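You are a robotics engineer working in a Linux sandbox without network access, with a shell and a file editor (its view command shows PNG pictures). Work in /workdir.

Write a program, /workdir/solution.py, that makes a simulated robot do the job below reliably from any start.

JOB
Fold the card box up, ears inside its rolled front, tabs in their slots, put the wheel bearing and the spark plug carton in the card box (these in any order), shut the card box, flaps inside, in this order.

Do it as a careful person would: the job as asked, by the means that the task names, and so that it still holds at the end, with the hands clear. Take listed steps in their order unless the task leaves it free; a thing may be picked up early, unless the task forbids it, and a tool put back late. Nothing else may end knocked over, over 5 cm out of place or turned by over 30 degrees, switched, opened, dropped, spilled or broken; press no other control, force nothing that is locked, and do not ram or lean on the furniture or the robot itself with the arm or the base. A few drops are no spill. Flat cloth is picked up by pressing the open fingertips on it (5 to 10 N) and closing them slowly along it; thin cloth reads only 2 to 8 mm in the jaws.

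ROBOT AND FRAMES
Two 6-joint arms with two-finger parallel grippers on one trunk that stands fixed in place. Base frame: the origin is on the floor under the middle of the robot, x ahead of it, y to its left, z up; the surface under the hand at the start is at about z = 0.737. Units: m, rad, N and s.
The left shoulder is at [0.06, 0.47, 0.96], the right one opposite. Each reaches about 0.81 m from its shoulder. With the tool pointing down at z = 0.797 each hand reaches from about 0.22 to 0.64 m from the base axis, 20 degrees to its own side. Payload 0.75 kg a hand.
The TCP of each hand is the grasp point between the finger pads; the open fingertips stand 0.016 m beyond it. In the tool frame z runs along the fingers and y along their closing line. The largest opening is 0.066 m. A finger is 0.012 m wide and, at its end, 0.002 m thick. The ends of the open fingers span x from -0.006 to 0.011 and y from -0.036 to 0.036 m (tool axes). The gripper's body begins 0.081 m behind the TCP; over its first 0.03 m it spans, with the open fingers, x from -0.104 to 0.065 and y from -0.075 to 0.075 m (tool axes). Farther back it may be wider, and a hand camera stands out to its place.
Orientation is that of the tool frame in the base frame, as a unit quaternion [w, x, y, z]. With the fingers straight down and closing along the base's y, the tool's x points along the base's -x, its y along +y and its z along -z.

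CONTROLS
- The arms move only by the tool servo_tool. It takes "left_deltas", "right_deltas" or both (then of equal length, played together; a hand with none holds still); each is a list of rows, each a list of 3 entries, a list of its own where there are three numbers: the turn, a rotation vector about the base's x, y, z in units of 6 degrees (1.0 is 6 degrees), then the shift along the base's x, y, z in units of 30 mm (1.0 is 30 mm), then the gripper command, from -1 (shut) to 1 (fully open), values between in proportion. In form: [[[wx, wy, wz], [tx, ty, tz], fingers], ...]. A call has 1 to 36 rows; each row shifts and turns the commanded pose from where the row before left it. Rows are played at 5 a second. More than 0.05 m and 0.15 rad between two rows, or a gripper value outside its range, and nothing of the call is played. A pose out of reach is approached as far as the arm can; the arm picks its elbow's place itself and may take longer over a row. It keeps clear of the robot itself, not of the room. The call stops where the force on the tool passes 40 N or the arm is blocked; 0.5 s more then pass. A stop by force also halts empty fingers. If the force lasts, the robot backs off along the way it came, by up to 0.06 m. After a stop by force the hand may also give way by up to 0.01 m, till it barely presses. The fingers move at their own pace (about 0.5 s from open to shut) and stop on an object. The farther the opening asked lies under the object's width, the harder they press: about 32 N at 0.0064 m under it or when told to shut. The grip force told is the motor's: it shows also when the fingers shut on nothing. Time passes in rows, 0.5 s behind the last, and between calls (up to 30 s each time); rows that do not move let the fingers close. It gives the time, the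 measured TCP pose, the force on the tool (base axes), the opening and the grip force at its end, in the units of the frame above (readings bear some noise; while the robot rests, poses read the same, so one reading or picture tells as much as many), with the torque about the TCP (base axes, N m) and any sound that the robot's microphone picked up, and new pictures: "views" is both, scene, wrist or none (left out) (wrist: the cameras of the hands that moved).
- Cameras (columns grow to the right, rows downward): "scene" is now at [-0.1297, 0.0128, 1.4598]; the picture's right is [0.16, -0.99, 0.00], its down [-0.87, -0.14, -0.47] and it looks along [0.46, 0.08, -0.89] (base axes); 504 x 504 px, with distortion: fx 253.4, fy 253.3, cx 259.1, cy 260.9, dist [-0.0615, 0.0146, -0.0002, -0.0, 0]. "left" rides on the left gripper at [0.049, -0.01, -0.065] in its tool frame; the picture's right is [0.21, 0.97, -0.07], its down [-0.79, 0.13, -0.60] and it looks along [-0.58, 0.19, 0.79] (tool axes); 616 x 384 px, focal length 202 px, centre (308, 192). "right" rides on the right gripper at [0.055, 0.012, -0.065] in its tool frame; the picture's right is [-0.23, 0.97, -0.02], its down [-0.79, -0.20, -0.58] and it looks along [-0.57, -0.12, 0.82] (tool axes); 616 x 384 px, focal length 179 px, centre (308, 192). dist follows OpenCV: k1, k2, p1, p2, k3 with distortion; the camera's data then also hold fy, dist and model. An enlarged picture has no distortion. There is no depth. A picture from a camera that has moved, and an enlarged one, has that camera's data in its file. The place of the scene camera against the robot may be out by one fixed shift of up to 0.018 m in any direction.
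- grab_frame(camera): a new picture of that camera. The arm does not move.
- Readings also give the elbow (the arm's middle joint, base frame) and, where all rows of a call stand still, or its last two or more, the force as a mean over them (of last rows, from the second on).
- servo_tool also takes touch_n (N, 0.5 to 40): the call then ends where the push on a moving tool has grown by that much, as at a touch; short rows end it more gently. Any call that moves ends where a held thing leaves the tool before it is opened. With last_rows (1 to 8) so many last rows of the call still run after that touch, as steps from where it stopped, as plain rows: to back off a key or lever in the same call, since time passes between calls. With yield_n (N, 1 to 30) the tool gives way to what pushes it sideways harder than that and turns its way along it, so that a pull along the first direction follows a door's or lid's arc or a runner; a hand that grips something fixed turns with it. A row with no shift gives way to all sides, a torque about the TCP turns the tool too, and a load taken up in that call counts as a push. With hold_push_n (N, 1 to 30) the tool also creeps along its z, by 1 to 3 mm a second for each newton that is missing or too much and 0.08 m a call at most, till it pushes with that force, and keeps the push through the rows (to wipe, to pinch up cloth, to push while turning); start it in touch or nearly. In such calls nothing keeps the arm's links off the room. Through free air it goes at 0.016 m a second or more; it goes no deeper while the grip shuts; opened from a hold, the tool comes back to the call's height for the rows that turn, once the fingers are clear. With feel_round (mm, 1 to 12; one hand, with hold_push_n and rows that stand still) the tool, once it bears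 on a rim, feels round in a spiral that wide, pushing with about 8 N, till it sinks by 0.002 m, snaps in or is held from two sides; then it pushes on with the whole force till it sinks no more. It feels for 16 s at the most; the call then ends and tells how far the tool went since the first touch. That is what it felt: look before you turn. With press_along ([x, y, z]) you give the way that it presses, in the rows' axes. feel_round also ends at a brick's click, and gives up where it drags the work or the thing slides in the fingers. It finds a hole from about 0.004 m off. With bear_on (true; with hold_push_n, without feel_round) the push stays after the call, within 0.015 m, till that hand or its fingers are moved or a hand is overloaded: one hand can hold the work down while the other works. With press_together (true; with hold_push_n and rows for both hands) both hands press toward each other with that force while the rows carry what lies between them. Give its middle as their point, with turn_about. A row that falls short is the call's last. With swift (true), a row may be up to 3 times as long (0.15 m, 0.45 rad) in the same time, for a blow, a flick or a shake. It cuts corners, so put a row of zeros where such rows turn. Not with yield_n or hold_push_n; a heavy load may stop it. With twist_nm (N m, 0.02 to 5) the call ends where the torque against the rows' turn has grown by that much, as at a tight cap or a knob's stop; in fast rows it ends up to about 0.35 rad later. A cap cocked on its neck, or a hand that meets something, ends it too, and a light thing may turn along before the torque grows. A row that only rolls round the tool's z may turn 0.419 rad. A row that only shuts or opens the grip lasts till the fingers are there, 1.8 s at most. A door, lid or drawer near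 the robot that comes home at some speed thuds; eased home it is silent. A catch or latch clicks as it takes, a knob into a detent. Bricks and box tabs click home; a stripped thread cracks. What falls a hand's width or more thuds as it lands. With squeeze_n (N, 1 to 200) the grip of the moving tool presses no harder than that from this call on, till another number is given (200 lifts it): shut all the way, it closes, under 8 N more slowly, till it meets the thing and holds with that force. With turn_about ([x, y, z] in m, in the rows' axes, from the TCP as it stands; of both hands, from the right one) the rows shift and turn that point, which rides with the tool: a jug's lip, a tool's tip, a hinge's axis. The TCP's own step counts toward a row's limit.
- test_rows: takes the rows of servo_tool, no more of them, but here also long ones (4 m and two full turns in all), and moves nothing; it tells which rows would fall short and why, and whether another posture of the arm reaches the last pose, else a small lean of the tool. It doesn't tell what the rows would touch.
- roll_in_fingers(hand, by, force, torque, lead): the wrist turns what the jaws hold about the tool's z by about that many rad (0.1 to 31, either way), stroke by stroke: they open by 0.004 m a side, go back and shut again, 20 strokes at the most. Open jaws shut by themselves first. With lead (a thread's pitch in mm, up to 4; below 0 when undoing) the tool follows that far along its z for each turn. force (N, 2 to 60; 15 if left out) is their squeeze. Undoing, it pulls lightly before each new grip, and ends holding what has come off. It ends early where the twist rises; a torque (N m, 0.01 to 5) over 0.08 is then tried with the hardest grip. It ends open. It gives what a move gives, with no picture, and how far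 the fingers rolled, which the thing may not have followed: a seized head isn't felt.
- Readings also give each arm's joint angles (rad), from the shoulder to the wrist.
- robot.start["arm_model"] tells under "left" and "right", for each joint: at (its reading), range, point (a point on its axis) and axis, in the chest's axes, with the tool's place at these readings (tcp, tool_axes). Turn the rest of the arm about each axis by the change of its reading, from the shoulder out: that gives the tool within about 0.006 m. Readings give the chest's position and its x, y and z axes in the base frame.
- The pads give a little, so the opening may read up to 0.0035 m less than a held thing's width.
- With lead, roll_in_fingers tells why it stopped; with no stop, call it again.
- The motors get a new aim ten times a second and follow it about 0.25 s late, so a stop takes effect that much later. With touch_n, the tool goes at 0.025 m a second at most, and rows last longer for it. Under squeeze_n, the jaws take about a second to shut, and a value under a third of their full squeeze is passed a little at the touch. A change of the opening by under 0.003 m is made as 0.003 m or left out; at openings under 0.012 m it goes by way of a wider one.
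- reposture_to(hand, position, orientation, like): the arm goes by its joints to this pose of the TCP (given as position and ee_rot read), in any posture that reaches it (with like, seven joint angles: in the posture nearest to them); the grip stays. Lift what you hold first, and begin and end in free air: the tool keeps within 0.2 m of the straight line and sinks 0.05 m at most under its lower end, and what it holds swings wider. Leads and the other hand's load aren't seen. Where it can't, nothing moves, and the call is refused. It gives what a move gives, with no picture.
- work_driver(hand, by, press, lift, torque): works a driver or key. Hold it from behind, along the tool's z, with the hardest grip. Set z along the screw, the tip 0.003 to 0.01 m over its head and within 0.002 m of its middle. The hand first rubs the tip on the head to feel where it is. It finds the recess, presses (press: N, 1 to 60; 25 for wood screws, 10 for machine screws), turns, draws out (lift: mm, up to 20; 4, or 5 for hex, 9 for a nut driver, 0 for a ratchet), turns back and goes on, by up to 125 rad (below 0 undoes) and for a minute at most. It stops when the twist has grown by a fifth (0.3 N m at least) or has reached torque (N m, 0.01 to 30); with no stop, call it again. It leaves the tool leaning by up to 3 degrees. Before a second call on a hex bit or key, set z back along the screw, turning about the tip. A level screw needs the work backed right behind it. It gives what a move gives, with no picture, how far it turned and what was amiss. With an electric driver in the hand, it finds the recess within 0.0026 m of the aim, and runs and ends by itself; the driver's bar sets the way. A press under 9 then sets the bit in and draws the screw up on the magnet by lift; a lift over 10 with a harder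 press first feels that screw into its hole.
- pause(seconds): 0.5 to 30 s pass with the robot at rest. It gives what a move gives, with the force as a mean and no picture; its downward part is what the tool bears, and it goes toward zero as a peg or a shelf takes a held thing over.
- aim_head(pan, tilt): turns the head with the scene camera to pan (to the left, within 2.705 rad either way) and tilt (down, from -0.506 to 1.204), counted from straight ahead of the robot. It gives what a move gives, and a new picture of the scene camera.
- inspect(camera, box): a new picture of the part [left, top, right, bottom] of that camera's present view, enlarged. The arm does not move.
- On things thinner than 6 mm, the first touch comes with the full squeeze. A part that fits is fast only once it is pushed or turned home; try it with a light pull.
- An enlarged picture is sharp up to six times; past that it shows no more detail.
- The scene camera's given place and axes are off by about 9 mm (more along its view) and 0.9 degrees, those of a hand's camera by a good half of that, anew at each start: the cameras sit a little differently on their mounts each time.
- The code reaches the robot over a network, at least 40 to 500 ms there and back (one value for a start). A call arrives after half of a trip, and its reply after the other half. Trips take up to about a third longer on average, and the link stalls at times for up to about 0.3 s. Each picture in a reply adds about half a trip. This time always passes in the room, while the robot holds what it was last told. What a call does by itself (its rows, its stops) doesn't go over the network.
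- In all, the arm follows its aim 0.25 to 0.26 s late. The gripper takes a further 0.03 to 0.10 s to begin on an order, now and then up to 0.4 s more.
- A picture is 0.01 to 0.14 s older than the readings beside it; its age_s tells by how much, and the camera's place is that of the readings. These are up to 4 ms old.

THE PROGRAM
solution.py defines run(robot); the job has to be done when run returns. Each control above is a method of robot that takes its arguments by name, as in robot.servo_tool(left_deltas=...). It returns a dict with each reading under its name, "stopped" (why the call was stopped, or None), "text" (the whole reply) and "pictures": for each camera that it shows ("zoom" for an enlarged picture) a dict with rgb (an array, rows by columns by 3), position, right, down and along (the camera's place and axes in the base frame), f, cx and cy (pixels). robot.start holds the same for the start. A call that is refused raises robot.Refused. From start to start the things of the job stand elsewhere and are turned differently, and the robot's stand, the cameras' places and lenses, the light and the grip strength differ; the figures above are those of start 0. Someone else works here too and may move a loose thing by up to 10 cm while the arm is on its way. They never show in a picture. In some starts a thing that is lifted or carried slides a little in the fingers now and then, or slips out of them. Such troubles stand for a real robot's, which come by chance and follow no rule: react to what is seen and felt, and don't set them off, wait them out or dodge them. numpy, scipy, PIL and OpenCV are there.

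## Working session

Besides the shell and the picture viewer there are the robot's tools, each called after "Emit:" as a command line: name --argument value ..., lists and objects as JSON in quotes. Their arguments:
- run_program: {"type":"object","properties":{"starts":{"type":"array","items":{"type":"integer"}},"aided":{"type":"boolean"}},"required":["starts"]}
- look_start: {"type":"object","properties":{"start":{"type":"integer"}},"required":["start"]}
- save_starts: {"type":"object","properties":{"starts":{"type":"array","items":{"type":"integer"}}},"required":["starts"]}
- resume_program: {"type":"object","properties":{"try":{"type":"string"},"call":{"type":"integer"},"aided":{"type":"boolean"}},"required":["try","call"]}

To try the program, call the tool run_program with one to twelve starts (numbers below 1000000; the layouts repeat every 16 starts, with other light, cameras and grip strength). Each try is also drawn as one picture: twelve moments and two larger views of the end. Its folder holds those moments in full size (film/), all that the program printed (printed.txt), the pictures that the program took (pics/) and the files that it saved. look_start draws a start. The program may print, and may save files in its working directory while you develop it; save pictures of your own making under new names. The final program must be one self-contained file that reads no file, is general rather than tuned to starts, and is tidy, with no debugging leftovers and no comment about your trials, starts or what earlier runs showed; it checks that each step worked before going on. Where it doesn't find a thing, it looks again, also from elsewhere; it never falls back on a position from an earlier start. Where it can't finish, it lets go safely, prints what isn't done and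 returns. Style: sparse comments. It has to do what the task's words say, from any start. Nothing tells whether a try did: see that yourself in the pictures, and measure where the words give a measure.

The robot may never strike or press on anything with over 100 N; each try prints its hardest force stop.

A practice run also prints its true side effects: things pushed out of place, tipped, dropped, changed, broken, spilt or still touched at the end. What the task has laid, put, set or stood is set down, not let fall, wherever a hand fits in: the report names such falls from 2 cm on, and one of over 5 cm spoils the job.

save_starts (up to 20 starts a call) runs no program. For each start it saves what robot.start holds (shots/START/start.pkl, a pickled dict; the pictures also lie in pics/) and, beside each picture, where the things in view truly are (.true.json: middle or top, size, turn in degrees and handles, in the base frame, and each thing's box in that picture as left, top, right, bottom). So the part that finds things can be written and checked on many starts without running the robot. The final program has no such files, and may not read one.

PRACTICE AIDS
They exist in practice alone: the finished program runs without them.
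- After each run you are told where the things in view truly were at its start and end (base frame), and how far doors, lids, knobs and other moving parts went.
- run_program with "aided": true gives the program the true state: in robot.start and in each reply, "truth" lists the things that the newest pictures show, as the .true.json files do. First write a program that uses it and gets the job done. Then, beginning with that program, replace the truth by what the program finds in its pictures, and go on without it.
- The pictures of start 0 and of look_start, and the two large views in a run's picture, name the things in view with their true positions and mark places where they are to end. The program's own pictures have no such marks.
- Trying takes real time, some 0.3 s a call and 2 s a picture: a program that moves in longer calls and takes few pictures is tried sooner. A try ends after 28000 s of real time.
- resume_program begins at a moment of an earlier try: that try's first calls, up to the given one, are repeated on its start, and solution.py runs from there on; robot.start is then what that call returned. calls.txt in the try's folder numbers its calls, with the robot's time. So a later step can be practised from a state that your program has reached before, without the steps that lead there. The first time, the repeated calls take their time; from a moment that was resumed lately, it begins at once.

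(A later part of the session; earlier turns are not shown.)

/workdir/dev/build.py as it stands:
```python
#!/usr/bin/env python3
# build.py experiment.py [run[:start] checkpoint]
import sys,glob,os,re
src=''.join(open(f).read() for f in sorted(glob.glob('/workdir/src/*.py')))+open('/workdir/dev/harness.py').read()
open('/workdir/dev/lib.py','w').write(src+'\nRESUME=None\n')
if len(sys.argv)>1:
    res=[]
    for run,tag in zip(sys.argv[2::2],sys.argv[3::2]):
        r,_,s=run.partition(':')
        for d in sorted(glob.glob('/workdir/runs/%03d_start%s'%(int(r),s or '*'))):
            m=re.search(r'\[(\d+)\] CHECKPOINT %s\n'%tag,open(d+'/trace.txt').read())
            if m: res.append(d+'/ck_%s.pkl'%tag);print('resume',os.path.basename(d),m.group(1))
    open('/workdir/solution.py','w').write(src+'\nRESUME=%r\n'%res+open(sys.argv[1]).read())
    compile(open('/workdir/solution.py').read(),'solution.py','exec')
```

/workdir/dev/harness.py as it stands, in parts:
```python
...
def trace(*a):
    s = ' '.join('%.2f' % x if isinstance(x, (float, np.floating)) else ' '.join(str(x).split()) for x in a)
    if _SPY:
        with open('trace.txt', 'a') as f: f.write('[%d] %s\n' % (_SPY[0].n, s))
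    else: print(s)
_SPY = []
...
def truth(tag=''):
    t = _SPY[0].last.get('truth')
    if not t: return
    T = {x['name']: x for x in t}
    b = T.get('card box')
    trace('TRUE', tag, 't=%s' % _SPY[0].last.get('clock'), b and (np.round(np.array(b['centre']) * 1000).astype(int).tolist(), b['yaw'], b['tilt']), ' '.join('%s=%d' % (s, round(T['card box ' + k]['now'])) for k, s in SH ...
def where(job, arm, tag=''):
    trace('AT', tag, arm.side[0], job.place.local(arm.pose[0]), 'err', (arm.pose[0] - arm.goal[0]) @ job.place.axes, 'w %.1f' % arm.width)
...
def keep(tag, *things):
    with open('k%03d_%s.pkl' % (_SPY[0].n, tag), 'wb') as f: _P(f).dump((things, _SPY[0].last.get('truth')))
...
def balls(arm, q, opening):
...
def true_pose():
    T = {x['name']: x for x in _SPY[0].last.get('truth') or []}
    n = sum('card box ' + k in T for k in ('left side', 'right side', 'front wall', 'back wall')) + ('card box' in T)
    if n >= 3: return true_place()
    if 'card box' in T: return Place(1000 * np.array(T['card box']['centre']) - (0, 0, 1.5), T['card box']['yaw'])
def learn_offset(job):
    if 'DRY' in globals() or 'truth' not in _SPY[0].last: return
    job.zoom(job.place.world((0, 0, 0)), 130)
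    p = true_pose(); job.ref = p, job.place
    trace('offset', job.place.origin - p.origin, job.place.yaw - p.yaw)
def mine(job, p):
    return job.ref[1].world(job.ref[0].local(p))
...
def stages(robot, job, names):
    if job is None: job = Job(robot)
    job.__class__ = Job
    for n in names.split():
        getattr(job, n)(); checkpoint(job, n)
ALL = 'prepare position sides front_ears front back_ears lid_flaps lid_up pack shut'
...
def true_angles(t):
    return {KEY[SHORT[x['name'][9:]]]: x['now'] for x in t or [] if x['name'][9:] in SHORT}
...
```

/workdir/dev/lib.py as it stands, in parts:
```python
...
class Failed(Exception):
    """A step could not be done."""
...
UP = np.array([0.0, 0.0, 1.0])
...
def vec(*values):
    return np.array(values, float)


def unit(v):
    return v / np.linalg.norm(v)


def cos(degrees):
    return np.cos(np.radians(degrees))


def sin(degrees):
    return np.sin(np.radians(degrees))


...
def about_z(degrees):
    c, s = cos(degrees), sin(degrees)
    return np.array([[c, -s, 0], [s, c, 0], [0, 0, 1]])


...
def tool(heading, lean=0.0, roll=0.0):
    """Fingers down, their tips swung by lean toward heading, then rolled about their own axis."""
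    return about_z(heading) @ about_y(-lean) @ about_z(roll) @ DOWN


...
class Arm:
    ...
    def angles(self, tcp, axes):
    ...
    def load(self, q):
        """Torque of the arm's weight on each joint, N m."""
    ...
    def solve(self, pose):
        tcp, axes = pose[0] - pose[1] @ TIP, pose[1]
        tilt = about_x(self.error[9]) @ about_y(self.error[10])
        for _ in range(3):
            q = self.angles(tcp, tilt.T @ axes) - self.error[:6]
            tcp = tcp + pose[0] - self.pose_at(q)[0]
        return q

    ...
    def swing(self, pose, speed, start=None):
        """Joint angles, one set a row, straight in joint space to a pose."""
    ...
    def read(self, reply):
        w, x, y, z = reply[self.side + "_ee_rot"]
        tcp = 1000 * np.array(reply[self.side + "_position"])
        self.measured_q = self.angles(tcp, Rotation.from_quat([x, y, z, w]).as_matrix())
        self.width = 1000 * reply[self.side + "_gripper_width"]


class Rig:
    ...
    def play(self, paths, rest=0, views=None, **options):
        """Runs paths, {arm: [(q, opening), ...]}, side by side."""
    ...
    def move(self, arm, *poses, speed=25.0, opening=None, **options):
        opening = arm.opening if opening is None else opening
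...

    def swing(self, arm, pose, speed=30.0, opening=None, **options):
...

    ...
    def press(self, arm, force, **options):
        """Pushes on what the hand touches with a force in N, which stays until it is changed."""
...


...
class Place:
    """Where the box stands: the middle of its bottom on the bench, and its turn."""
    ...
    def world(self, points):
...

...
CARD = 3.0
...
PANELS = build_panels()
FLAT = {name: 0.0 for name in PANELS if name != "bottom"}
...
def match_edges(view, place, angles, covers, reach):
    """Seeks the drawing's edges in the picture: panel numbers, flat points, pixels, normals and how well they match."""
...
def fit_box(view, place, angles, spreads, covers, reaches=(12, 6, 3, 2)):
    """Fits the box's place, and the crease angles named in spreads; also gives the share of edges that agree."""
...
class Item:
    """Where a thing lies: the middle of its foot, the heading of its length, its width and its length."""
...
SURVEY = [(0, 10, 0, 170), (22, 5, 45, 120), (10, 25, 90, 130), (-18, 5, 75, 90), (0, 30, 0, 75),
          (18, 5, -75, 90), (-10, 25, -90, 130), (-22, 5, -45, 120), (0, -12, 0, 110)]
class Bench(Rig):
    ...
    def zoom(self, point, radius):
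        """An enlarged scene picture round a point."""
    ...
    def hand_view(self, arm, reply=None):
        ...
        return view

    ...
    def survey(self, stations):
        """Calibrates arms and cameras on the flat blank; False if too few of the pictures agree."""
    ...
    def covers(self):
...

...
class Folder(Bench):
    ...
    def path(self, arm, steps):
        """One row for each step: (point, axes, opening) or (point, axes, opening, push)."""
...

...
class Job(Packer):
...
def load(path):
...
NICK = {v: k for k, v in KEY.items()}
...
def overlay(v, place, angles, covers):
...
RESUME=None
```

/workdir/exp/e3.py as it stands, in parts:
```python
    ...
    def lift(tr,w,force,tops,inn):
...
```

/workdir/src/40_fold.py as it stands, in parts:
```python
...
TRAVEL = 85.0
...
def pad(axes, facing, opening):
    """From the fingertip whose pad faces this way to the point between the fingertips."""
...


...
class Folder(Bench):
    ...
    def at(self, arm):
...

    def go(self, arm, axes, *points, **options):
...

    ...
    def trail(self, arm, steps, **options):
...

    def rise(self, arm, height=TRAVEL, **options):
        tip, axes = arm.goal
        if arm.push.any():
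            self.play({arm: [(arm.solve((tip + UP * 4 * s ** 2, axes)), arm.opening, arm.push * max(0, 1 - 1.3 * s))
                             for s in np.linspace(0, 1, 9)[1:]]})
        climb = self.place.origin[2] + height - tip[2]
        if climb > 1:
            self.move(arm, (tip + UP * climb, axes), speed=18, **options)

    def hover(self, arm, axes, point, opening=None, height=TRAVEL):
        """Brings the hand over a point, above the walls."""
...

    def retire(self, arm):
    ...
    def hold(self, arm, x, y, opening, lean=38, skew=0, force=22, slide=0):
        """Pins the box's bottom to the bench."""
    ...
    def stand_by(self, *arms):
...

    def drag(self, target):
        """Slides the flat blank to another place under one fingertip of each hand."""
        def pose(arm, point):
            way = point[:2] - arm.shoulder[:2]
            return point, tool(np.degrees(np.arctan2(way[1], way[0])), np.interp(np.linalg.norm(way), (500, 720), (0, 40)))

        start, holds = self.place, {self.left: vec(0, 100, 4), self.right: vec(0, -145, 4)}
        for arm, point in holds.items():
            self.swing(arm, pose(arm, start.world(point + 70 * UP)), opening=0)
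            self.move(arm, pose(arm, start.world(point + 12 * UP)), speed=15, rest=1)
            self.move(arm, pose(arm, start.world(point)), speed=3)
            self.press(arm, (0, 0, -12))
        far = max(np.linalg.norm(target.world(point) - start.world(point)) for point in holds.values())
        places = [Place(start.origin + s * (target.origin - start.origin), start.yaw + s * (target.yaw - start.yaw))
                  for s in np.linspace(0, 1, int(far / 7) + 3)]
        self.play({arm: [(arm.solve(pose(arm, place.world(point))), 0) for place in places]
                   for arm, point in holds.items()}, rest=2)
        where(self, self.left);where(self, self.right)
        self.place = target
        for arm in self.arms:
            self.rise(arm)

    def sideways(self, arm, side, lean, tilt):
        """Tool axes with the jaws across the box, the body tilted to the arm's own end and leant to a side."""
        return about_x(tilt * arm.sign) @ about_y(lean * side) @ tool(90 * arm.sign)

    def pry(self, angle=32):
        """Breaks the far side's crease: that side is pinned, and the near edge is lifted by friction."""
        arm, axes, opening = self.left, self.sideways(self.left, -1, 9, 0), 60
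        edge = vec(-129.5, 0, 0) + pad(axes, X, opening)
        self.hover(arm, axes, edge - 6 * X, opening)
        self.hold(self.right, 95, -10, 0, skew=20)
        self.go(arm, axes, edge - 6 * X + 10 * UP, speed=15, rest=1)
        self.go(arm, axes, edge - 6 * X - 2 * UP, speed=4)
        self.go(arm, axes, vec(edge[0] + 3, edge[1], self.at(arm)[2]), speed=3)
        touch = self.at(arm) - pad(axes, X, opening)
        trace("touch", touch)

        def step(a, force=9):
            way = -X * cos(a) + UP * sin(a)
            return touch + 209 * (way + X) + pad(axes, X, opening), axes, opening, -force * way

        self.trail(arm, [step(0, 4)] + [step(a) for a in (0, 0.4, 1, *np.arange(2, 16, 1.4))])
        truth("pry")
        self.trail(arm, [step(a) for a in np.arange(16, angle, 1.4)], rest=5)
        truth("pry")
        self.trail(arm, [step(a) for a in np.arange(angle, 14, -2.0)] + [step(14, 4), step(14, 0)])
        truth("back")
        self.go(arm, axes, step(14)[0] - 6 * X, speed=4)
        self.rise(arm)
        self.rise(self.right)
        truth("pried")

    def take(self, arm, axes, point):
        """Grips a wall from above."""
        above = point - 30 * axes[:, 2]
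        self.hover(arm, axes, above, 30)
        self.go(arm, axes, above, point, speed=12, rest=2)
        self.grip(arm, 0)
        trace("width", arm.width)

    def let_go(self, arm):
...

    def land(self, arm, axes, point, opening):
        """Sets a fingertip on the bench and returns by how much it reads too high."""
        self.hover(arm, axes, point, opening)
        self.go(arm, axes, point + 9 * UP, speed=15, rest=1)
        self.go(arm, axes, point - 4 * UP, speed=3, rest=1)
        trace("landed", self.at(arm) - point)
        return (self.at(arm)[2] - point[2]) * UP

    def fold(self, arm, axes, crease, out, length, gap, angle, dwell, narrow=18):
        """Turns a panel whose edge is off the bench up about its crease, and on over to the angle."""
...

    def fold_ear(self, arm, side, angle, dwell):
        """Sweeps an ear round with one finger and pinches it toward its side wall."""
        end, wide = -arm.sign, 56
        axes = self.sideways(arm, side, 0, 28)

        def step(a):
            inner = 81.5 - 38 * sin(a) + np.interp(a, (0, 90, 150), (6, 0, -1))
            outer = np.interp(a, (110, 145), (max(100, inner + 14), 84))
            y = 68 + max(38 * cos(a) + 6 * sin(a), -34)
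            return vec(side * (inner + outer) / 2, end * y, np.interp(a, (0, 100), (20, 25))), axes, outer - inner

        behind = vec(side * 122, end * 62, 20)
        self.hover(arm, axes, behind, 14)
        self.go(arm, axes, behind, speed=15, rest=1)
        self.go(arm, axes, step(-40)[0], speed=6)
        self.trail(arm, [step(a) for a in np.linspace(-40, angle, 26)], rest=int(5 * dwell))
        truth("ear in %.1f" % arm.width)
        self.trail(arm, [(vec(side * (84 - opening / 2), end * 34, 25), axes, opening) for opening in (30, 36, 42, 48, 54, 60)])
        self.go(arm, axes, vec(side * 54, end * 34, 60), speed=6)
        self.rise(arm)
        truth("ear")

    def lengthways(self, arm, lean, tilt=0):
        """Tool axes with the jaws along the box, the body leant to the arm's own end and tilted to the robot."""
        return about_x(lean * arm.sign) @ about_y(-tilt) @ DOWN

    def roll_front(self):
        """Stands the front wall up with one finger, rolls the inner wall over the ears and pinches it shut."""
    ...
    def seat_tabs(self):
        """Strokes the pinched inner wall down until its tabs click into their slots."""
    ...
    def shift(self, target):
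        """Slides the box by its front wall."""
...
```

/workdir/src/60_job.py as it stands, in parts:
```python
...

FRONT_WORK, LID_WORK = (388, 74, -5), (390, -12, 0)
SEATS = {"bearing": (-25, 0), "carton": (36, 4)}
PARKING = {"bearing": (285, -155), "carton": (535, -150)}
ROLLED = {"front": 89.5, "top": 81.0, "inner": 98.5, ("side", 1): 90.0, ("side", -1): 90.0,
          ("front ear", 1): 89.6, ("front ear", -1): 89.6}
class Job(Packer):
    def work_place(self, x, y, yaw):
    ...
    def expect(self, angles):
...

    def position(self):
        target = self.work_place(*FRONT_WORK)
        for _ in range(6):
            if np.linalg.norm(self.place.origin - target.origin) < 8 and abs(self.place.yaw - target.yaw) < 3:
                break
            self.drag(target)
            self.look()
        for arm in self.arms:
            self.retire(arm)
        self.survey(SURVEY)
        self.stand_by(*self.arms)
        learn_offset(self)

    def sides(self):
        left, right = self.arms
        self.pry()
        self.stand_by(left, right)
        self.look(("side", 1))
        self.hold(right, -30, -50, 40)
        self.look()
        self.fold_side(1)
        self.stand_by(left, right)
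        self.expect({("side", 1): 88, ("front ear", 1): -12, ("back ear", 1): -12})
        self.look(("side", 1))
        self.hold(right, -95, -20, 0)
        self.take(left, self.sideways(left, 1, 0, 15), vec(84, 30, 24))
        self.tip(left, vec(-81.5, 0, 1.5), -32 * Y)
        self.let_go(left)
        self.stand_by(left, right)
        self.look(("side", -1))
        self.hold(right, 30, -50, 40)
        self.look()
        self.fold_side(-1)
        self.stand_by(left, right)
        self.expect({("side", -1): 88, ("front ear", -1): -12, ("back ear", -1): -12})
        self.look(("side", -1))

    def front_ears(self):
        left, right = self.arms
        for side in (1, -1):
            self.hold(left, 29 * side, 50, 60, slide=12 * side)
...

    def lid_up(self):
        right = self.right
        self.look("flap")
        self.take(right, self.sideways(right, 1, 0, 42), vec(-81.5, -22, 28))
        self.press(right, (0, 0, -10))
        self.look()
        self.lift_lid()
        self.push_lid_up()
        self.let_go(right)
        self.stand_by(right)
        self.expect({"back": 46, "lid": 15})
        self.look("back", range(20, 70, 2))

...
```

```bash
cd /workdir && python3 - <<'E'
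p='/workdir/src/40_fold.py';s=open(p).read()
a=s.index('    def drag(self');b=s.index('    def sideways(')
s=s[:a]+'''    def drag(self, target):
        """Slides the flat blank to another place, with a fingertip of each hand on an ear."""
        def pose(arm, point):
            way = point[:2] - arm.shoulder[:2]
            return point, tool(np.degrees(np.arctan2(way[1], way[0])), np.interp(np.linalg.norm(way), (500, 720), (0, 40)))

        def awkward(ears):
            return sum(max(0, abs(start.world(ear)[0] - 390) - 125) for ear in ears) + 20 * (ears[0][0] == ears[1][0])

        start = self.place
        ears = min([(vec(106 * a, 94, CARD), vec(-106 * b, -96, CARD)) for a in (1, -1) for b in (1, -1)], key=awkward)
        for arm, ear in zip(self.arms, ears):
            self.swing(arm, pose(arm, start.world(ear + 55 * UP)), opening=0)
            self.move(arm, pose(arm, start.world(ear + 12 * UP)), speed=15, rest=1)
            self.move(arm, pose(arm, start.world(ear)), speed=3)
            self.press(arm, (0, 0, -10))
        far = max(np.linalg.norm(target.world(ear) - start.world(ear)) for ear in ears)
        places = [Place(start.origin + s * (target.origin - start.origin), start.yaw + s * (target.yaw - start.yaw))
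                  for s in np.linspace(0, 1, int(far / 7) + 5)]
        self.play({arm: [(arm.solve(pose(arm, b.world(ear))), 0, 5 * unit(b.world(ear) - a.world(ear)) - 10 * UP)
                         for a, b in zip(places, places[1:])] for arm, ear in zip(self.arms, ears)}, rest=2)
        self.place = target
        self.play({arm: self.easing(arm) for arm in self.arms})
        for arm in self.arms:
            self.rise(arm)

'''+s[b:]
s=s.replace('''    def rise(self, arm, height=TRAVEL, **options):
        tip, axes = arm.goal
        if arm.push.any():
            self.play({arm: [(arm.solve((tip + UP * 4 * s ** 2, axes)), arm.opening, arm.push * max(0, 1 - 1.3 * s))
                             for s in np.linspace(0, 1, 9)[1:]]})
''','''    def easing(self, arm):
        tip, axes = arm.goal
        return [(arm.solve((tip + UP * 5 * s ** 2, axes)), arm.opening, arm.push * max(0, 1 - 1.3 * s))
                for s in np.linspace(0, 1, 9)[1:]]

    def rise(self, arm, height=TRAVEL, **options):
        tip, axes = arm.goal
        if arm.push.any():
            self.play({arm: self.easing(arm)})
''')
a=s.index('    def pry(self');b=s.index('    def take(')
s=s[:a]+'''    def reach_under(self, arm, first, out):
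        """Sets a fingertip on the bench outside an edge and slides it in to the first step of a lift."""
        point, axes, opening, push = first
        self.hover(arm, axes, point + 9 * out, opening)
        self.go(arm, axes, point + 9 * (out + UP), speed=15, rest=2)
        self.trail(arm, [(point + 9 * out + z * UP, axes, opening, min(z - 3, 0) * UP) for z in (6, 3, 1, 0, 0)]
                   + [(point + d * out, axes, opening, -3 * UP - 2 * out) for d in (7, 5, 3, 1, 0)]
                   + [(point, axes, opening, push - 3 * UP)] * 3)
        where(self, arm, "under")

    def pry(self, angle=38):
        """Breaks the far side's crease: that side is pinned, and the near edge is lifted by friction."""
        arm, axes = self.left, self.sideways(self.left, -1, 9, 0)

        def step(a, force=9):
            way = -X * cos(a) + UP * sin(a)
            return 81.5 * X + 211 * way + pad(axes, X, 60), axes, 60, -force * way

        self.hold(self.right, 95, -10, 0, skew=20)
        self.reach_under(arm, step(0), -X)
        self.trail(arm, [step(a) for a in (0.5, 1.2, *np.arange(2.5, angle, 2))], rest=10)
        truth("pry")
        where(self, arm)
        self.trail(arm, [step(a, min(9, a - 10)) for a in np.arange(angle, 9, -2.0)])
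        self.go(arm, axes, step(10)[0] - 6 * X, speed=4)
        self.rise(arm)
        self.rise(self.right)
        truth("pried")

'''+s[b:]
a=s.index('    def land(self');b=s.index('    def fold_ear(')
s=s[:a]+'''    def fold(self, arm, axes, crease, out, length, first, angle, dwell, narrow=18):
        """Turns a panel that lies ajar by the first angle up about its crease, and on over to the other angle."""
        upright = 90 - np.degrees(np.arcsin(-axes[:, 2] @ out))
        gap = length * sin(first) / sin(upright)

        def step(a, effort=1):
            along, under = out * cos(a) + UP * sin(a), out * sin(a) - UP * cos(a)
            back = out * cos(max(a, upright)) + UP * sin(max(a, upright))
            tip = crease + CARD / 2 * (UP + under) + length * along - np.interp(a, (first, 45), (min(gap, 12), 12)) * back
            opening = np.interp(a, (30, 100), (60, narrow))
            push = -min(230 / length, (a - first) / 3) * under - np.interp(a, (30, 70), (7, 0)) * along
            return tip + pad(axes, -out, opening), axes, opening, effort * push

        self.reach_under(arm, step(first), out)
        for a0, a1 in ((first, 45), (45, 80), (80, angle)):
            self.trail(arm, [step(a) for a in np.linspace(a0, a1, 11)], rest=int(5 * dwell) if a1 == angle else 0)
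            where(self, arm, a1)
            truth()
        self.trail(arm, [step(a, 0) for a in np.linspace(angle, 0.55 * angle, 8)])
        self.rise(arm, max(TRAVEL, length + 15))
        truth("folded")

    def fold_side(self, side):
        self.fold(self.left, self.sideways(self.left, side, 10, 6 + 6 * side), vec(81.5 * side, 40, 0), X * side, 48.2,
                  self.angles["side", side], 157, 10)

'''+s[b:]
open(p,'w').write(s)
E
cat >> dev/harness.py <<'E'
def true_look(job, sought=None, choices=None):
    """vision for the place, truth for the angles; keeps all three views"""
    views = [job.zoom(job.place.world((0, 55, 20)), 270)]
    A = true_angles(_SPY[0].last['truth']); p = true_pose()
    for arm in job.arms:
        views.append(job.hand_view(arm)); A.update(true_angles(_SPY[0].last['truth']))
    before = job.place, dict(job.angles)
    job.angles.update(A)
    job.place, _, share = fit_box(views[0], job.place, job.angles, {}, job.covers())
    new = p and Place(mine(job, p.origin), p.yaw + job.ref[1].yaw - job.ref[0].yaw)
    keep('views', views, before, [a.balls(a.measured_q, a.width) for a in job.arms], sought, dict(job.angles), new)
    truth('look')
    if sought: job.loose.add(sought)
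    return job.angles.get(sought)
E
cat > exp/g2.py <<'E'
def main(robot, job):
    Job.look = true_look
    stages(robot, job, 'sides front_ears')
E
python3 dev/build.py exp/g2.py 44 position
```

```text
resume 044_start0 150
resume 044_start14 150
```

Emit:
resume_program --try "044_start14" --call 150 --aided true

```text
start 14: the program ran to its end; ended at 597 s after 122 calls; force stops 0; side effects: parts box is still touched; picture: runs/046_start14/film.png
truly, at the start (base frame, m): card box middle [0.446, 0.124, 0.74], turned -32.0 degrees; wheel bearing middle [0.314, -0.06, 0.747], turned -119.0 degrees; card box inside top [0.447, 0.126, 0.741], turned -32.0 degrees; spark plug carton middle [0.431, -0.113, 0.75], turned 58.0 degrees; card box left side middle [0.356, 0.18, 0.74], turned to -0.0 degrees (shut 90.0, open 0.0); card box left front ear middle [0.305, 0.097, 0.74], turned to -0.0 degrees (shut 90.0, open 0.0); card box front wall middle [0.395, 0.043, 0.74], turned to -0.0 degrees (shut 90.0, open 0.0); card box left back ear middle [0.407, 0.261, 0.74], turned to 0.0 degrees (shut 90.0, open 0.0); card box wall top middle [0.381, 0.019, 0.74], turned to -0.0 degrees (shut 90.0, open 0.0); card box inner wall middle [0.367, -0.003, 0.74], turned to 0.0 degrees (shut 90.0, open 0.0); card box back wall middle [0.496, 0.205, 0.74], turned to -0.0 degrees (shut 90.0, open 0.0); card box right side middle [0.536, 0.068, 0.74], turned to -0.0 degrees (shut 90.0, open 0.0); card box right front ear middle [0.484, -0.014, 0.74], turned to -0.0 degrees (shut 90.0, open 0.0); card box left lid wing middle [0.465, 0.335, 0.74], turned to 0.0 degrees (shut 90.0, open 0.0); card box lid middle [0.544, 0.282, 0.74], turned to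 -0.0 degrees (shut 90.0, open 0.0); card box right back ear middle [0.586, 0.149, 0.74], turned to 0.0 degrees (shut 90.0, open 0.0)
truly, at the end (base frame, m): card box middle [0.387, 0.071, 0.74], turned -8.0 degrees; wheel bearing middle [0.285, -0.152, 0.747], turned -119.0 degrees; card box inside top [0.387, 0.073, 0.741], turned -8.0 degrees; spark plug carton middle [0.538, -0.144, 0.75], turned 59.0 degrees; card box left front ear middle [0.28, -0.009, 0.764], turned to -28.7 degrees (shut 90.0, open 0.0); card box back wall middle [0.4, 0.166, 0.74], turned to 0.0 degrees (shut 90.0, open 0.0); card box left back ear middle [0.306, 0.175, 0.764], turned to -28.7 degrees (shut 90.0, open 0.0); card box left side middle [0.307, 0.082, 0.764], turned to 90.9 degrees (shut 90.0, open 0.0); card box right back ear middle [0.486, 0.153, 0.763], turned to -8.8 degrees (shut 90.0, open 0.0); card box right side middle [0.47, 0.06, 0.764], turned to 85.6 degrees (shut 90.0, open 0.0); card box lid middle [0.412, 0.256, 0.74], turned to -0.0 degrees (shut 90.0, open 0.0); card box front wall middle [0.374, -0.024, 0.74], turned to 0.2 degrees (shut 90.0, open 0.0); card box wall top middle [0.371, -0.051, 0.74], turned to -0.1 degrees (shut 90.0, open 0.0); card box left lid wing middle [0.318, 0.271, 0.74], turned to 1.4 degrees (shut 90.0, open 0.0); card box inner wall middle [0.367, -0.078, 0.74], turned to 0.1 degrees (shut 90.0, open 0.0); card box right front ear middle [0.432, -0.004, 0.766], turned to 89.9 degrees (shut 90.0, open 0.0)
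truly, parts that move: card box left side turns from 90 (shut) to 0 (open) degrees: -0 at the start, -0 to 153.2 on the way, 90.9 at the end; card box left front ear turns from 90 (shut) to 0 (open) degrees: -0 at the start, -53.9 to 0.3 on the way, -28.7 at the end; card box front wall turns from 90 (shut) to 0 (open) degrees: -0 at the start, -0 to 4.5 on the way, 0.2 at the end; card box left back ear turns from 90 (shut) to 0 (open) degrees: 0 at the start, -53.9 to 0.3 on the way, -28.7 at the end; card box wall top turns from 90 (shut) to 0 (open) degrees: -0 at the start, -0.1 to -0 on the way, -0.1 at the end; card box inner wall turns from 90 (shut) to 0 (open) degrees: 0 at the start, 0 to 0.1 on the way, 0.1 at the end; card box back wall turns from 90 (shut) to 0 (open) degrees: -0 at the start, -0.2 to 10 on the way, 0 at the end; card box right side turns from 90 (shut) to 0 (open) degrees: -0 at the start, -0 to 144 on the way, 85.6 at the end
```

```bash
cd /workdir && V=1 ./t
```

```text
== 046_start14 04_15:48
154 AT hold r  94.4 -11.1 6.6 err -0.6 -1.1 2.6 w 0.0
157 AT under l -99.2 2. 5.7 err 0.7 2. 1.  w 61.3
158 pry 402 74 785 -8 34 nS=8 fS=34 FW=4 BW=10 fW=4
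158 AT  l -59.3 1. 128.9 err -0.8 1. -1.3 w 61.0
163 pried 387 76 740 -8 0 nS=0 fS=11 FW=0 BW=0 fW=0
174 AT hold r -29.5 -51.3 6.8 err  0.5 -1.3 2.8 w 40.0
177 look 388 77 740 -8 0
180 AT under l 99.6 44.5 8.1 err 1.7 3.5 3.  w 60.5
181 AT 45 l 90.8 45.2 29.3 err 1.4 4.3 2.3 w 51.8
181  386 77 740 -7 0 fS=41
182 AT 80 l 75.6 44.8 42.7 err 1.1 4.3 3.3 w 30.0
182  fS=77
184 AT 157 l 44.1 43.6 25.8 err 4.2 3.3 7.2 w 17.9
184  fS=144 fFE=-22 fBE=-22
186 folded fS=85 fFE=-9 fBE=-9
194 look 385 75 740 -7 0
198 AT hold r -94.9 -21.3 7.  err  0.1 -1.3 3.  w 0.0
201 width 2.20
202 tilted 374 76 782 -8 31 nS=31 fS=90 FW=4 BW=9 LID=4
216 look 388 75 740 -8 0 fS=85 FW=0 BW=0 LID=0
220 AT hold r  30.8 -51.5 6.6 err  0.8 -1.5 2.6 w 40.0
223 look nS=14
226 AT under l -95. 42.2 6.4 err 1.9 2.2 1.  w 61.3
227 AT 45 l -86.5 42.4 28.4 err 2.9 2.4 1.2 w 51.8
227  389 75 740 -8 0 nS=46
228 AT 80 l -73.8 41.3 39.8 err 0.7 1.3 0.3 w 30.5
228  nS=80
230 AT 157 l -39.8 41.4 21.6 err 0.1 1.4 3.  w 17.9
230  nS=153 nFE=-54 nBE=-54
232 folded nS=91 nFE=-29 nBE=-29
240 look 387 74 740 -8 0
240 CHECKPOINT sides
244 AT hold l 33.2 53.1 7.3 err 4.2 3.1 3.3 w 59.9
247 look 388 72 740 -8 0
252 ear in 20.4 388 71 740 -8 0 fS=88 fFE=152
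255 ear fS=86 fFE=90
263 look 386 73 740 -8 0
267 AT hold l -25.9 52.3 6.9 err 3.1 2.3 2.9 w 59.9
270 look 387 71 740 -8 0
272 TEXT "right hand out of reach approached as far as the arm can: row 5 row 5: the arm would meet the robot's body; short by 0.004 m and 0.0 rad"
272 EXC 'main' 1584 'stages' 1552 'front_ears' 1318 'fold_ear' 1027 'go' 858 'move' 289 'play' 283 Failed'a move was cut short: out of reach'
272 end
```

```bash
cd /workdir && ls runs/046_start14/k*; cat > dev/c1.py <<'E'
import sys,glob;sys.path.insert(0,'/workdir/dev')
from lib import *
rows=[]
for f in sys.argv[1:]:
    (views,before,balls,sought,A,P),t=load(f)
    P=P or before[0]
    ims=[]
    for v in views[1:]:
        c=np.vstack(balls);c=c[np.linalg.norm(c[:,:3]-v.position,axis=1)>c[:,3]+8];c=c[(c[:,:3]-v.position)@v.axes[:,2]>0]
        ims.append(cv2.resize(overlay(v,P,A,c),None,fx=.6,fy=.6,interpolation=cv2.INTER_AREA))
    rows.append(np.hstack(ims))
cv2.imwrite('/workdir/v/a.png',np.vstack(rows)[...,::-1])
E
python3 dev/c1.py runs/046_start14/k{170,194,263}_views.pkl
```

```text
runs/046_start14/k170_views.pkl
runs/046_start14/k177_views.pkl
runs/046_start14/k194_views.pkl
runs/046_start14/k216_views.pkl
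runs/046_start14/k223_views.pkl
runs/046_start14/k240_views.pkl
runs/046_start14/k247_views.pkl
runs/046_start14/k263_views.pkl
runs/046_start14/k270_views.pkl
```

View /workdir/v/a.png

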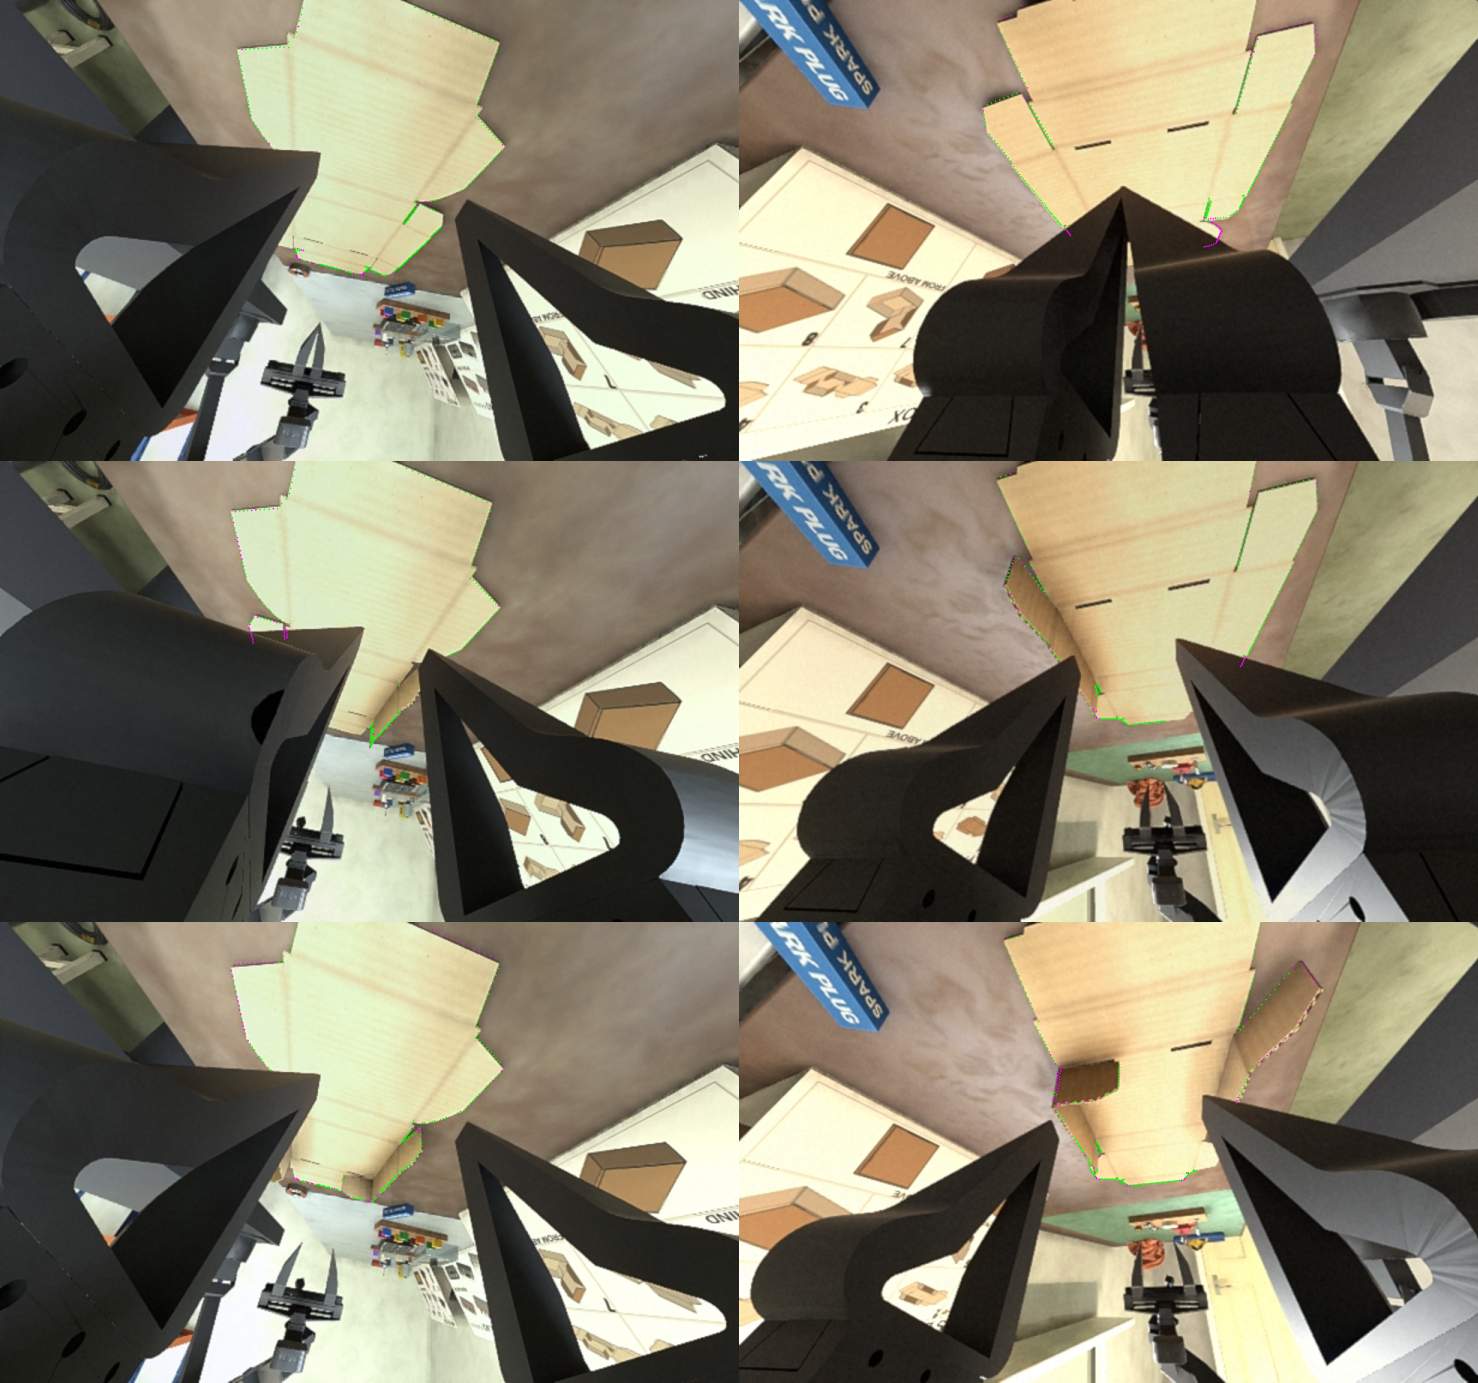

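```bash
cd /workdir && cat > dev/c2.py <<'E'
import sys,glob,time;sys.path.insert(0,'/workdir/dev')
from lib import *
(v,before,covers,sought,loose,P),t=load('runs/044_start0/k191_look.pkl')
A={**FLAT,**true_angles(t)}
t0=time.time();P,_,s=fit_box(v,P,A,{},covers);print(s,time.time()-t0)
names=list(PANELS);ims=[]
for a,e in((12,0),(12,-12),(70,-12),(72,0)):
    B={**A,('side',1):a,('front ear',1):e,('back ear',1):e}
    n,p,px,nr,g=match_edges(v,P,B,covers,2.5)
    print(a,e,g.sum(),len(g),[(NICK.get(names[i],'b'),int(g[n==i].sum()),int((n==i).sum())) for i in range(len(names))])
    ims.append(overlay(v,P,B,covers)[230:560,300:930])
cv2.imwrite('/workdir/v/a.png',np.vstack([np.hstack(ims[:2]),np.hstack(ims[2:])])[...,::-1])
E
python3 dev/c2.py
```

```text
0.9552238805970149 0.19660496711730957
12 0 458 468 [('b', 3, 3), ('FW', 26, 26), ('WT', 0, 0), ('IW', 58, 58), ('BW', 24, 26), ('LID', 11, 11), ('FL', 49, 50), ('fS', 34, 34), ('fFE', 37, 38), ('fBE', 35, 36), ('fW', 39, 39), ('nS', 34, 35), ('nFE', 37, 38), ('nBE', 34, 36), ('nW', 37, 38)]
12 -12 407 428 [('b', 3, 3), ('FW', 14, 14), ('WT', 0, 0), ('IW', 58, 58), ('BW', 18, 19), ('LID', 11, 11), ('FL', 49, 50), ('fS', 34, 34), ('fFE', 17, 25), ('fBE', 22, 28), ('fW', 39, 39), ('nS', 34, 35), ('nFE', 37, 38), ('nBE', 34, 36), ('nW', 37, 38)]
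70 -12 431 463 [('b', 2, 2), ('FW', 25, 25), ('WT', 0, 0), ('IW', 58, 58), ('BW', 23, 26), ('LID', 11, 11), ('FL', 49, 50), ('fS', 34, 34), ('fFE', 22, 35), ('fBE', 26, 36), ('fW', 39, 39), ('nS', 34, 35), ('nFE', 37, 38), ('nBE', 34, 36), ('nW', 37, 38)]
72 0 420 439 [('b', 1, 1), ('FW', 13, 13), ('WT', 0, 0), ('IW', 58, 58), ('BW', 25, 26), ('LID', 10, 11), ('FL', 49, 50), ('fS', 34, 34), ('fFE', 22, 25), ('fBE', 27, 35), ('fW', 39, 39), ('nS', 34, 35), ('nFE', 37, 38), ('nBE', 34, 36), ('nW', 37, 38)]
```

View /workdir/v/a.png

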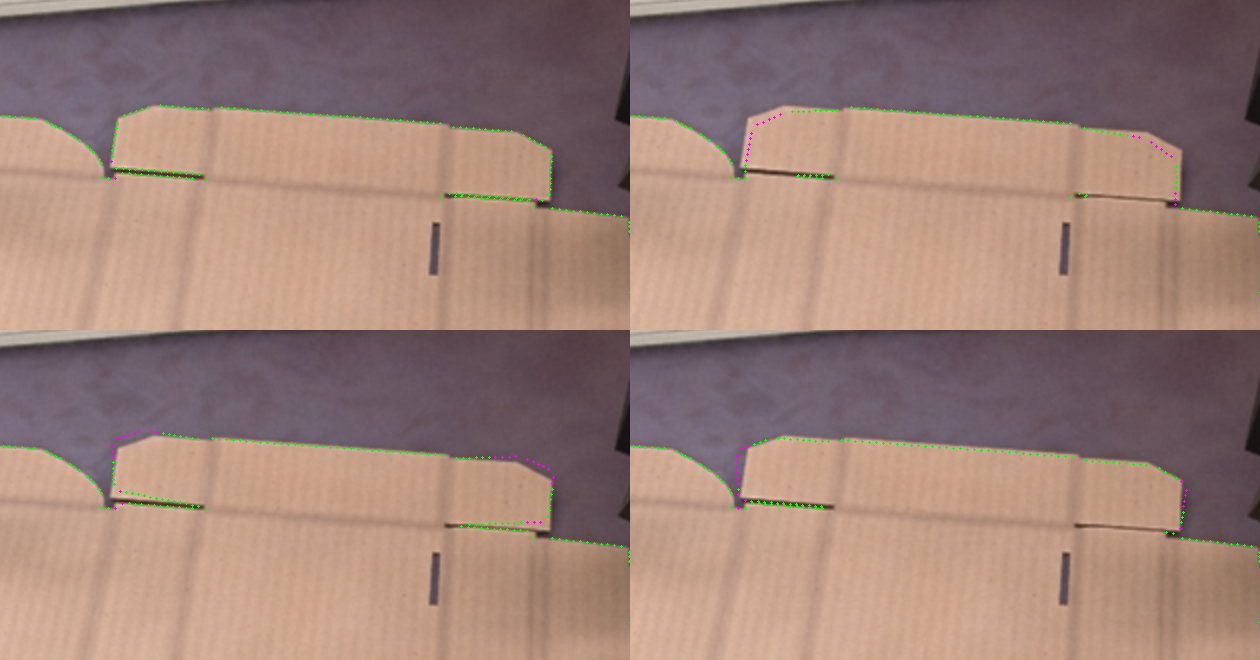

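```bash
cd /workdir && python3 - <<'E'
p='/workdir/src/40_fold.py';s=open(p).read()
a=s.index('    def fold(self');b=s.index('    def lengthways(')
s=s[:a]+'''    def fold(self, arm, axes, name, shift, length, angle, dwell):
        """Turns a panel that lies ajar up about its crease and on over to the angle; shift is along the crease."""
        out = vec(*PANELS[name][2], 0)
        crease, first = vec(*PANELS[name][1], CARD / 2) + shift, self.angles[name]
        first += (self.angles["top"] * 0.55 + self.angles["inner"] * 0.45) * (name == "front")
        upright = 90 - np.degrees(np.arcsin(-axes[:, 2] @ out))

        def step(a, effort=1):
            along, under = out * cos(a) + UP * sin(a), out * sin(a) - UP * cos(a)
            back = out * cos(max(a, upright)) + UP * sin(max(a, upright))
            depth = min(length * sin(first) / sin(upright) + (a - first) / 7, 12)
            opening = np.interp(a, (30, 100), (60, 18))
            push = -min(230 / length, (a - first) / 3) * under - np.interp(a, (30, 70), (7, 0)) * along
            return crease + CARD / 2 * under + length * along - depth * back + pad(axes, -out, opening), axes, opening, effort * push

        def reached():
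            tip = self.at(arm) - pad(axes, -out, arm.width) - crease - 5 * abs(axes[2, 0]) * UP
            return np.degrees(np.arctan2(tip[2], tip @ out) + CARD / 2 / np.hypot(tip[2], tip @ out))

        self.reach_under(arm, step(first, first < 20), out)
        aim = angle
        self.trail(arm, [step(a) for a in np.linspace(first, aim, int(3 + (aim - first) / 5))], rest=2)
        for _ in range(3 * (dwell > 0)):
            trace("reached", reached())
            short = min(angle - reached(), 12)
            if short > 1:
                self.trail(arm, [step(aim + s * short) for s in (0.3, 0.6, 0.9)], rest=2)
                aim += 0.9 * short
        self.trail(arm, [step(aim)], rest=5 * dwell)
        truth("over %.1f" % reached())
        self.trail(arm, [step(a, 0) for a in np.linspace(aim, 0.55 * angle, 8)])
        self.rise(arm, max(TRAVEL, length + 15))

    def fold_ear(self, arm, side, angle, dwell):
        """Sweeps an ear round with one finger and pinches it toward its side wall."""
        end = -arm.sign

        def axes(a):
            return self.sideways(arm, side, np.interp(a, (-20, 40), (-12, 0)), 28)

        def step(a):
            inner = 81.5 - 38 * sin(a) + np.interp(a, (0, 90, 150), (6, 0, -1))
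            outer = np.interp(a, (110, 145), (max(100, inner + 14), 84))
            y = 68 + max(38 * cos(a) + 6 * sin(a), -34)
            return vec(side * (inner + outer) / 2, end * y, np.interp(a, (0, 100), (20, 25))), axes(a), outer - inner

        behind = vec(side * 120, end * 62, 20)
        self.hover(arm, axes(-40), behind, 14)
        self.go(arm, axes(-40), behind, speed=15, rest=1)
        self.go(arm, axes(-40), step(-40)[0], speed=6)
        self.trail(arm, [step(a) for a in np.linspace(-40, angle, 26)], rest=int(5 * dwell))
        truth("ear in %.1f" % arm.width)
        self.trail(arm, [(vec(side * (84 - opening / 2), end * 34, 25), axes(90), opening) for opening in range(30, 61, 6)])
        self.go(arm, axes(90), vec(side * 54, end * 34, 60), speed=6)
        self.rise(arm)

'''+s[b:]
open(p,'w').write(s)

p='/workdir/src/60_job.py';s=open(p).read()
a=s.index('    def position(self');b=s.index('    def lid_up(')
s=s[:a]+'''    def position(self):
        target = self.work_place(*FRONT_WORK)
        for _ in range(6):
            if np.linalg.norm(self.place.origin - target.origin) < 5 and abs(self.place.yaw - target.yaw) < 2:
                break
            self.drag(target)
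            self.look()
        for arm in self.arms:
            self.retire(arm)
        self.survey(SURVEY)
        self.stand_by(*self.arms)
        learn_offset(self)

    def bend(self, name, least, move, *arms):
        """Repeats a move, which is told the angle that it left last time, until a crease keeps the least angle."""
        for attempt in range(4):
            if self.angles[name] >= least:
                return
            move(attempt)
            self.stand_by(*arms)
            self.look(name)
        if self.angles[name] < least:
            raise Failed(f"the {name} does not stay bent")

    def sides(self):
        left, right = self.arms

        def tip(attempt):
            self.hold(right, -95, -20, 0)
            self.take(left, self.sideways(left, 1, 0, 15), vec(84, 30, 24))
            self.tip(left, vec(-81.5, 0, 1.5), -32 * Y)
            self.let_go(left)

        def fold(attempt):
            self.hold(right, -30 * side, -50, 40)
            self.look()
            self.fold(left, self.sideways(left, side, 10, 6 + 6 * side), ("side", side), 40 * Y, 48.2, 148 + 3 * attempt, 8)
            self.expect({("side", side): 88, ("front ear", side): -15, ("back ear", side): -15})

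        for side, loosen in ((1, lambda attempt: self.pry()), (-1, tip)):
            self.bend(("side", side), 8, loosen, left, right)
            self.bend(("side", side), 84, fold, left, right)

    def front_ears(self):
        left, right = self.arms

        def fold(attempt):
            self.hold(left, 29 * side, 50, 60, slide=12 * side)
            self.look()
            self.fold_ear(right, side, 152 + 5 * attempt, 7)
            self.expect({("front ear", side): 90})

        for side in (1, -1):
            self.bend(("front ear", side), 84, fold, right, left)

    def front(self):
        left, right = self.arms

        def tip(attempt):
            self.hold(right, 0, -131, 0)
            self.take(left, self.sideways(left, 1, 0, 38), vec(-84, 35, 26))
            self.tip(left, vec(0, -115, 1.5), 52 * X)
            self.let_go(left)
            self.expect({"front": 2, "top": 15, "inner": 5})

        def fold(attempt):
            self.hold(left, 25, 45, 50)
            self.look()
            self.fold(right, self.lengthways(right, 20), "front", 0, 99, 88, 0)
            self.expect({"front": 40})

        self.bend("top", 8, tip, right, left)
        self.bend("front", 30, fold, right)
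        self.roll_front()
        if not self.seat_tabs():
            raise Failed("the tabs are not in their slots")
        self.stand_by(right, left)
        self.angles.update(ROLLED)
        self.loose -= set(ROLLED)

    def back_ears(self):
        left, right = self.arms

        def fold(attempt):
            self.fold_ear(left, side, 158 + 4 * attempt, 7)
            self.expect({("back ear", side): 92})

        self.look()
        self.take(right, self.lengthways(right, 0, 16), vec(0, -68.5, 14))
        self.shift(self.work_place(*LID_WORK))
        self.press(right, (0, 0, -12))
        self.look()
        for side in (-1, 1):
            self.bend(("back ear", side), 86, fold, left)
        self.press(right, (0, 0, 0))

    def lid_flaps(self):
        left, right = self.arms

        def tip_wing(attempt):
            self.hold(left, side * 90, 200, 0, force=18)
            self.tip(right, vec(side * 81, 0, 1), side * (33 + 4 * attempt) * Y)

        def tip_flap(attempt):
            self.hold(left, 0, 266, 0)
            self.take(right, self.sideways(right, 1, 0, 40), vec(-81.5, -22, 26))
            self.tip(right, vec(0, 245, 1.5), -34 * X)
            self.let_go(right)

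        def fold_wing(attempt):
            axes = self.sideways(left, side, 10, 8 + 6 * side) @ about_z(180)
            self.hover(left, axes, (90 * side, 250))
            self.fold(left, axes, ("wing", side), 214 * Y, 40.3, 156 + 3 * attempt, 7)
            self.hover(left, axes, (40 * side, 300))
            self.expect({("wing", side): 92})

        for side in (-1, 1):
            self.bend(("wing", side), 9, tip_wing, left)
        self.let_go(right)
        self.look()
        self.bend("flap", 9, tip_flap, left, right)
        self.hold(right, 0, 142, 34, lean=36, skew=5)
        self.look()
        for side in (-1, 1):
            self.bend(("wing", side), 88, fold_wing)
        self.bend("flap", 50, lambda attempt: self.fold(left, self.lengthways(left, 15), "flap", 0, 39.7, 103 + 8 * attempt, 2), left)
        self.stand_by(right)

'''+s[b:]
s=s.replace('FRONT_WORK, LID_WORK = (388, 74, -5)','FRONT_WORK, LID_WORK = (392, 74, -4)')
open(p,'w').write(s)
E
cat > exp/f1.py <<'E'
def main(robot, job):
    if 'DRY' in globals():
        job.__class__=Job;job.place=job.work_place(*FRONT_WORK);job.sounds=[];job.angles=dict(FLAT);job.loose=set()
        def look(s,n=None,c=None):
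            if n: s.angles[n]=s.angles[n] if s.angles[n]>13 else 58 if s.angles[n]>5 else 12
        Job.look=look;Job.find=lambda s,n,near=None:Item(vec(*PARKING[n],s.place.origin[2]),None if n=='bearing' else 118,25,88)
        st=Job.seat_tabs;Job.seat_tabs=lambda s:st(s) or True
        globals()['judge_item']=lambda *a:0
        for a in job.arms:a.push=np.zeros(3)
        return stages(robot,job,ALL[17:])
    look=Job.look
    Job.look=lambda s,*a:true_look(s,*a) if len(s.surveyed)>1 else look(s,*a)
    done=RESUME and RESUME.split('ck_')[1][:-4]
    stages(robot,job,' '.join(ALL.split()[ALL.split().index(done)+1:]) if done else ALL)
E
python3 dev/build.py exp/f1.py 44:0 position && python3 dev/dry.py
```

```text
resume 044_start0 150
![172] bend<sides<stages rows 10 gap (111, 9, 17) plate 102 table 26 xmax 607 l sh<56 el>42 wr 61..85 roll -102..-64 dq 7
![173] bend<sides<stages rows 7 gap (104, 17, 10) plate 102 table 26 xmax 601 l sh<62 el>43 wr 77..83 roll -66..-64 dq 1
![174] bend<sides<stages rows 13 gap (96, 17, 10) plate 102 table 26 xmax 601 l sh<63 el>44 wr 74..77 roll -66..-66 dq 1
![321] bend<back_ears<stages rows 6 gap (10, 17, 14) plate 73 table 58 xmax 464 l sh<37 el>96 wr 28..29 roll -69..-69 dq 1
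![322] bend<back_ears<stages rows 6 gap (15, 17, 14) plate 89 table 64 xmax 464 l sh<36 el>96 wr 30..33 roll -69..-64 dq 0
![450] bring<pack<stages rows 15 gap (304, 0, 17) plate 167 table 127 xmax 616 r sh<53 el>49 wr 75..79 roll -87..0 dq 6
![451] bring<pack<stages rows 5 gap (298, 0, 17) plate 167 table 103 xmax 616 r sh<55 el>49 wr 72..74 roll -87..-87 dq 1
![452] bring<pack<stages rows 8 gap (294, 0, 17) plate 167 table 63 xmax 616 r sh<59 el>50 wr 68..72 roll -88..-87 dq 0
![453] bring<pack<stages rows 3 gap (294, 0, 17) plate 167 table 63 xmax 616 r sh<59 el>50 wr 68..68 roll -88..-88 dq 0
![454] bring<pack<stages rows 17 gap (135, 0, 17) plate 167 table 78 xmax 616 r sh<57 el>49 wr 63..75 roll -88..-40 dq 4
dry done, 851 s
```

```bash
cd /workdir && sed -i 's/np.interp(a, (-20, 40), (-12, 0)), 28)/np.interp(a, (-20, 40), (4 * end - 8, 0)), 28)/' src/40_fold.py && python3 dev/build.py exp/f1.py
```

```text
(no output)
```

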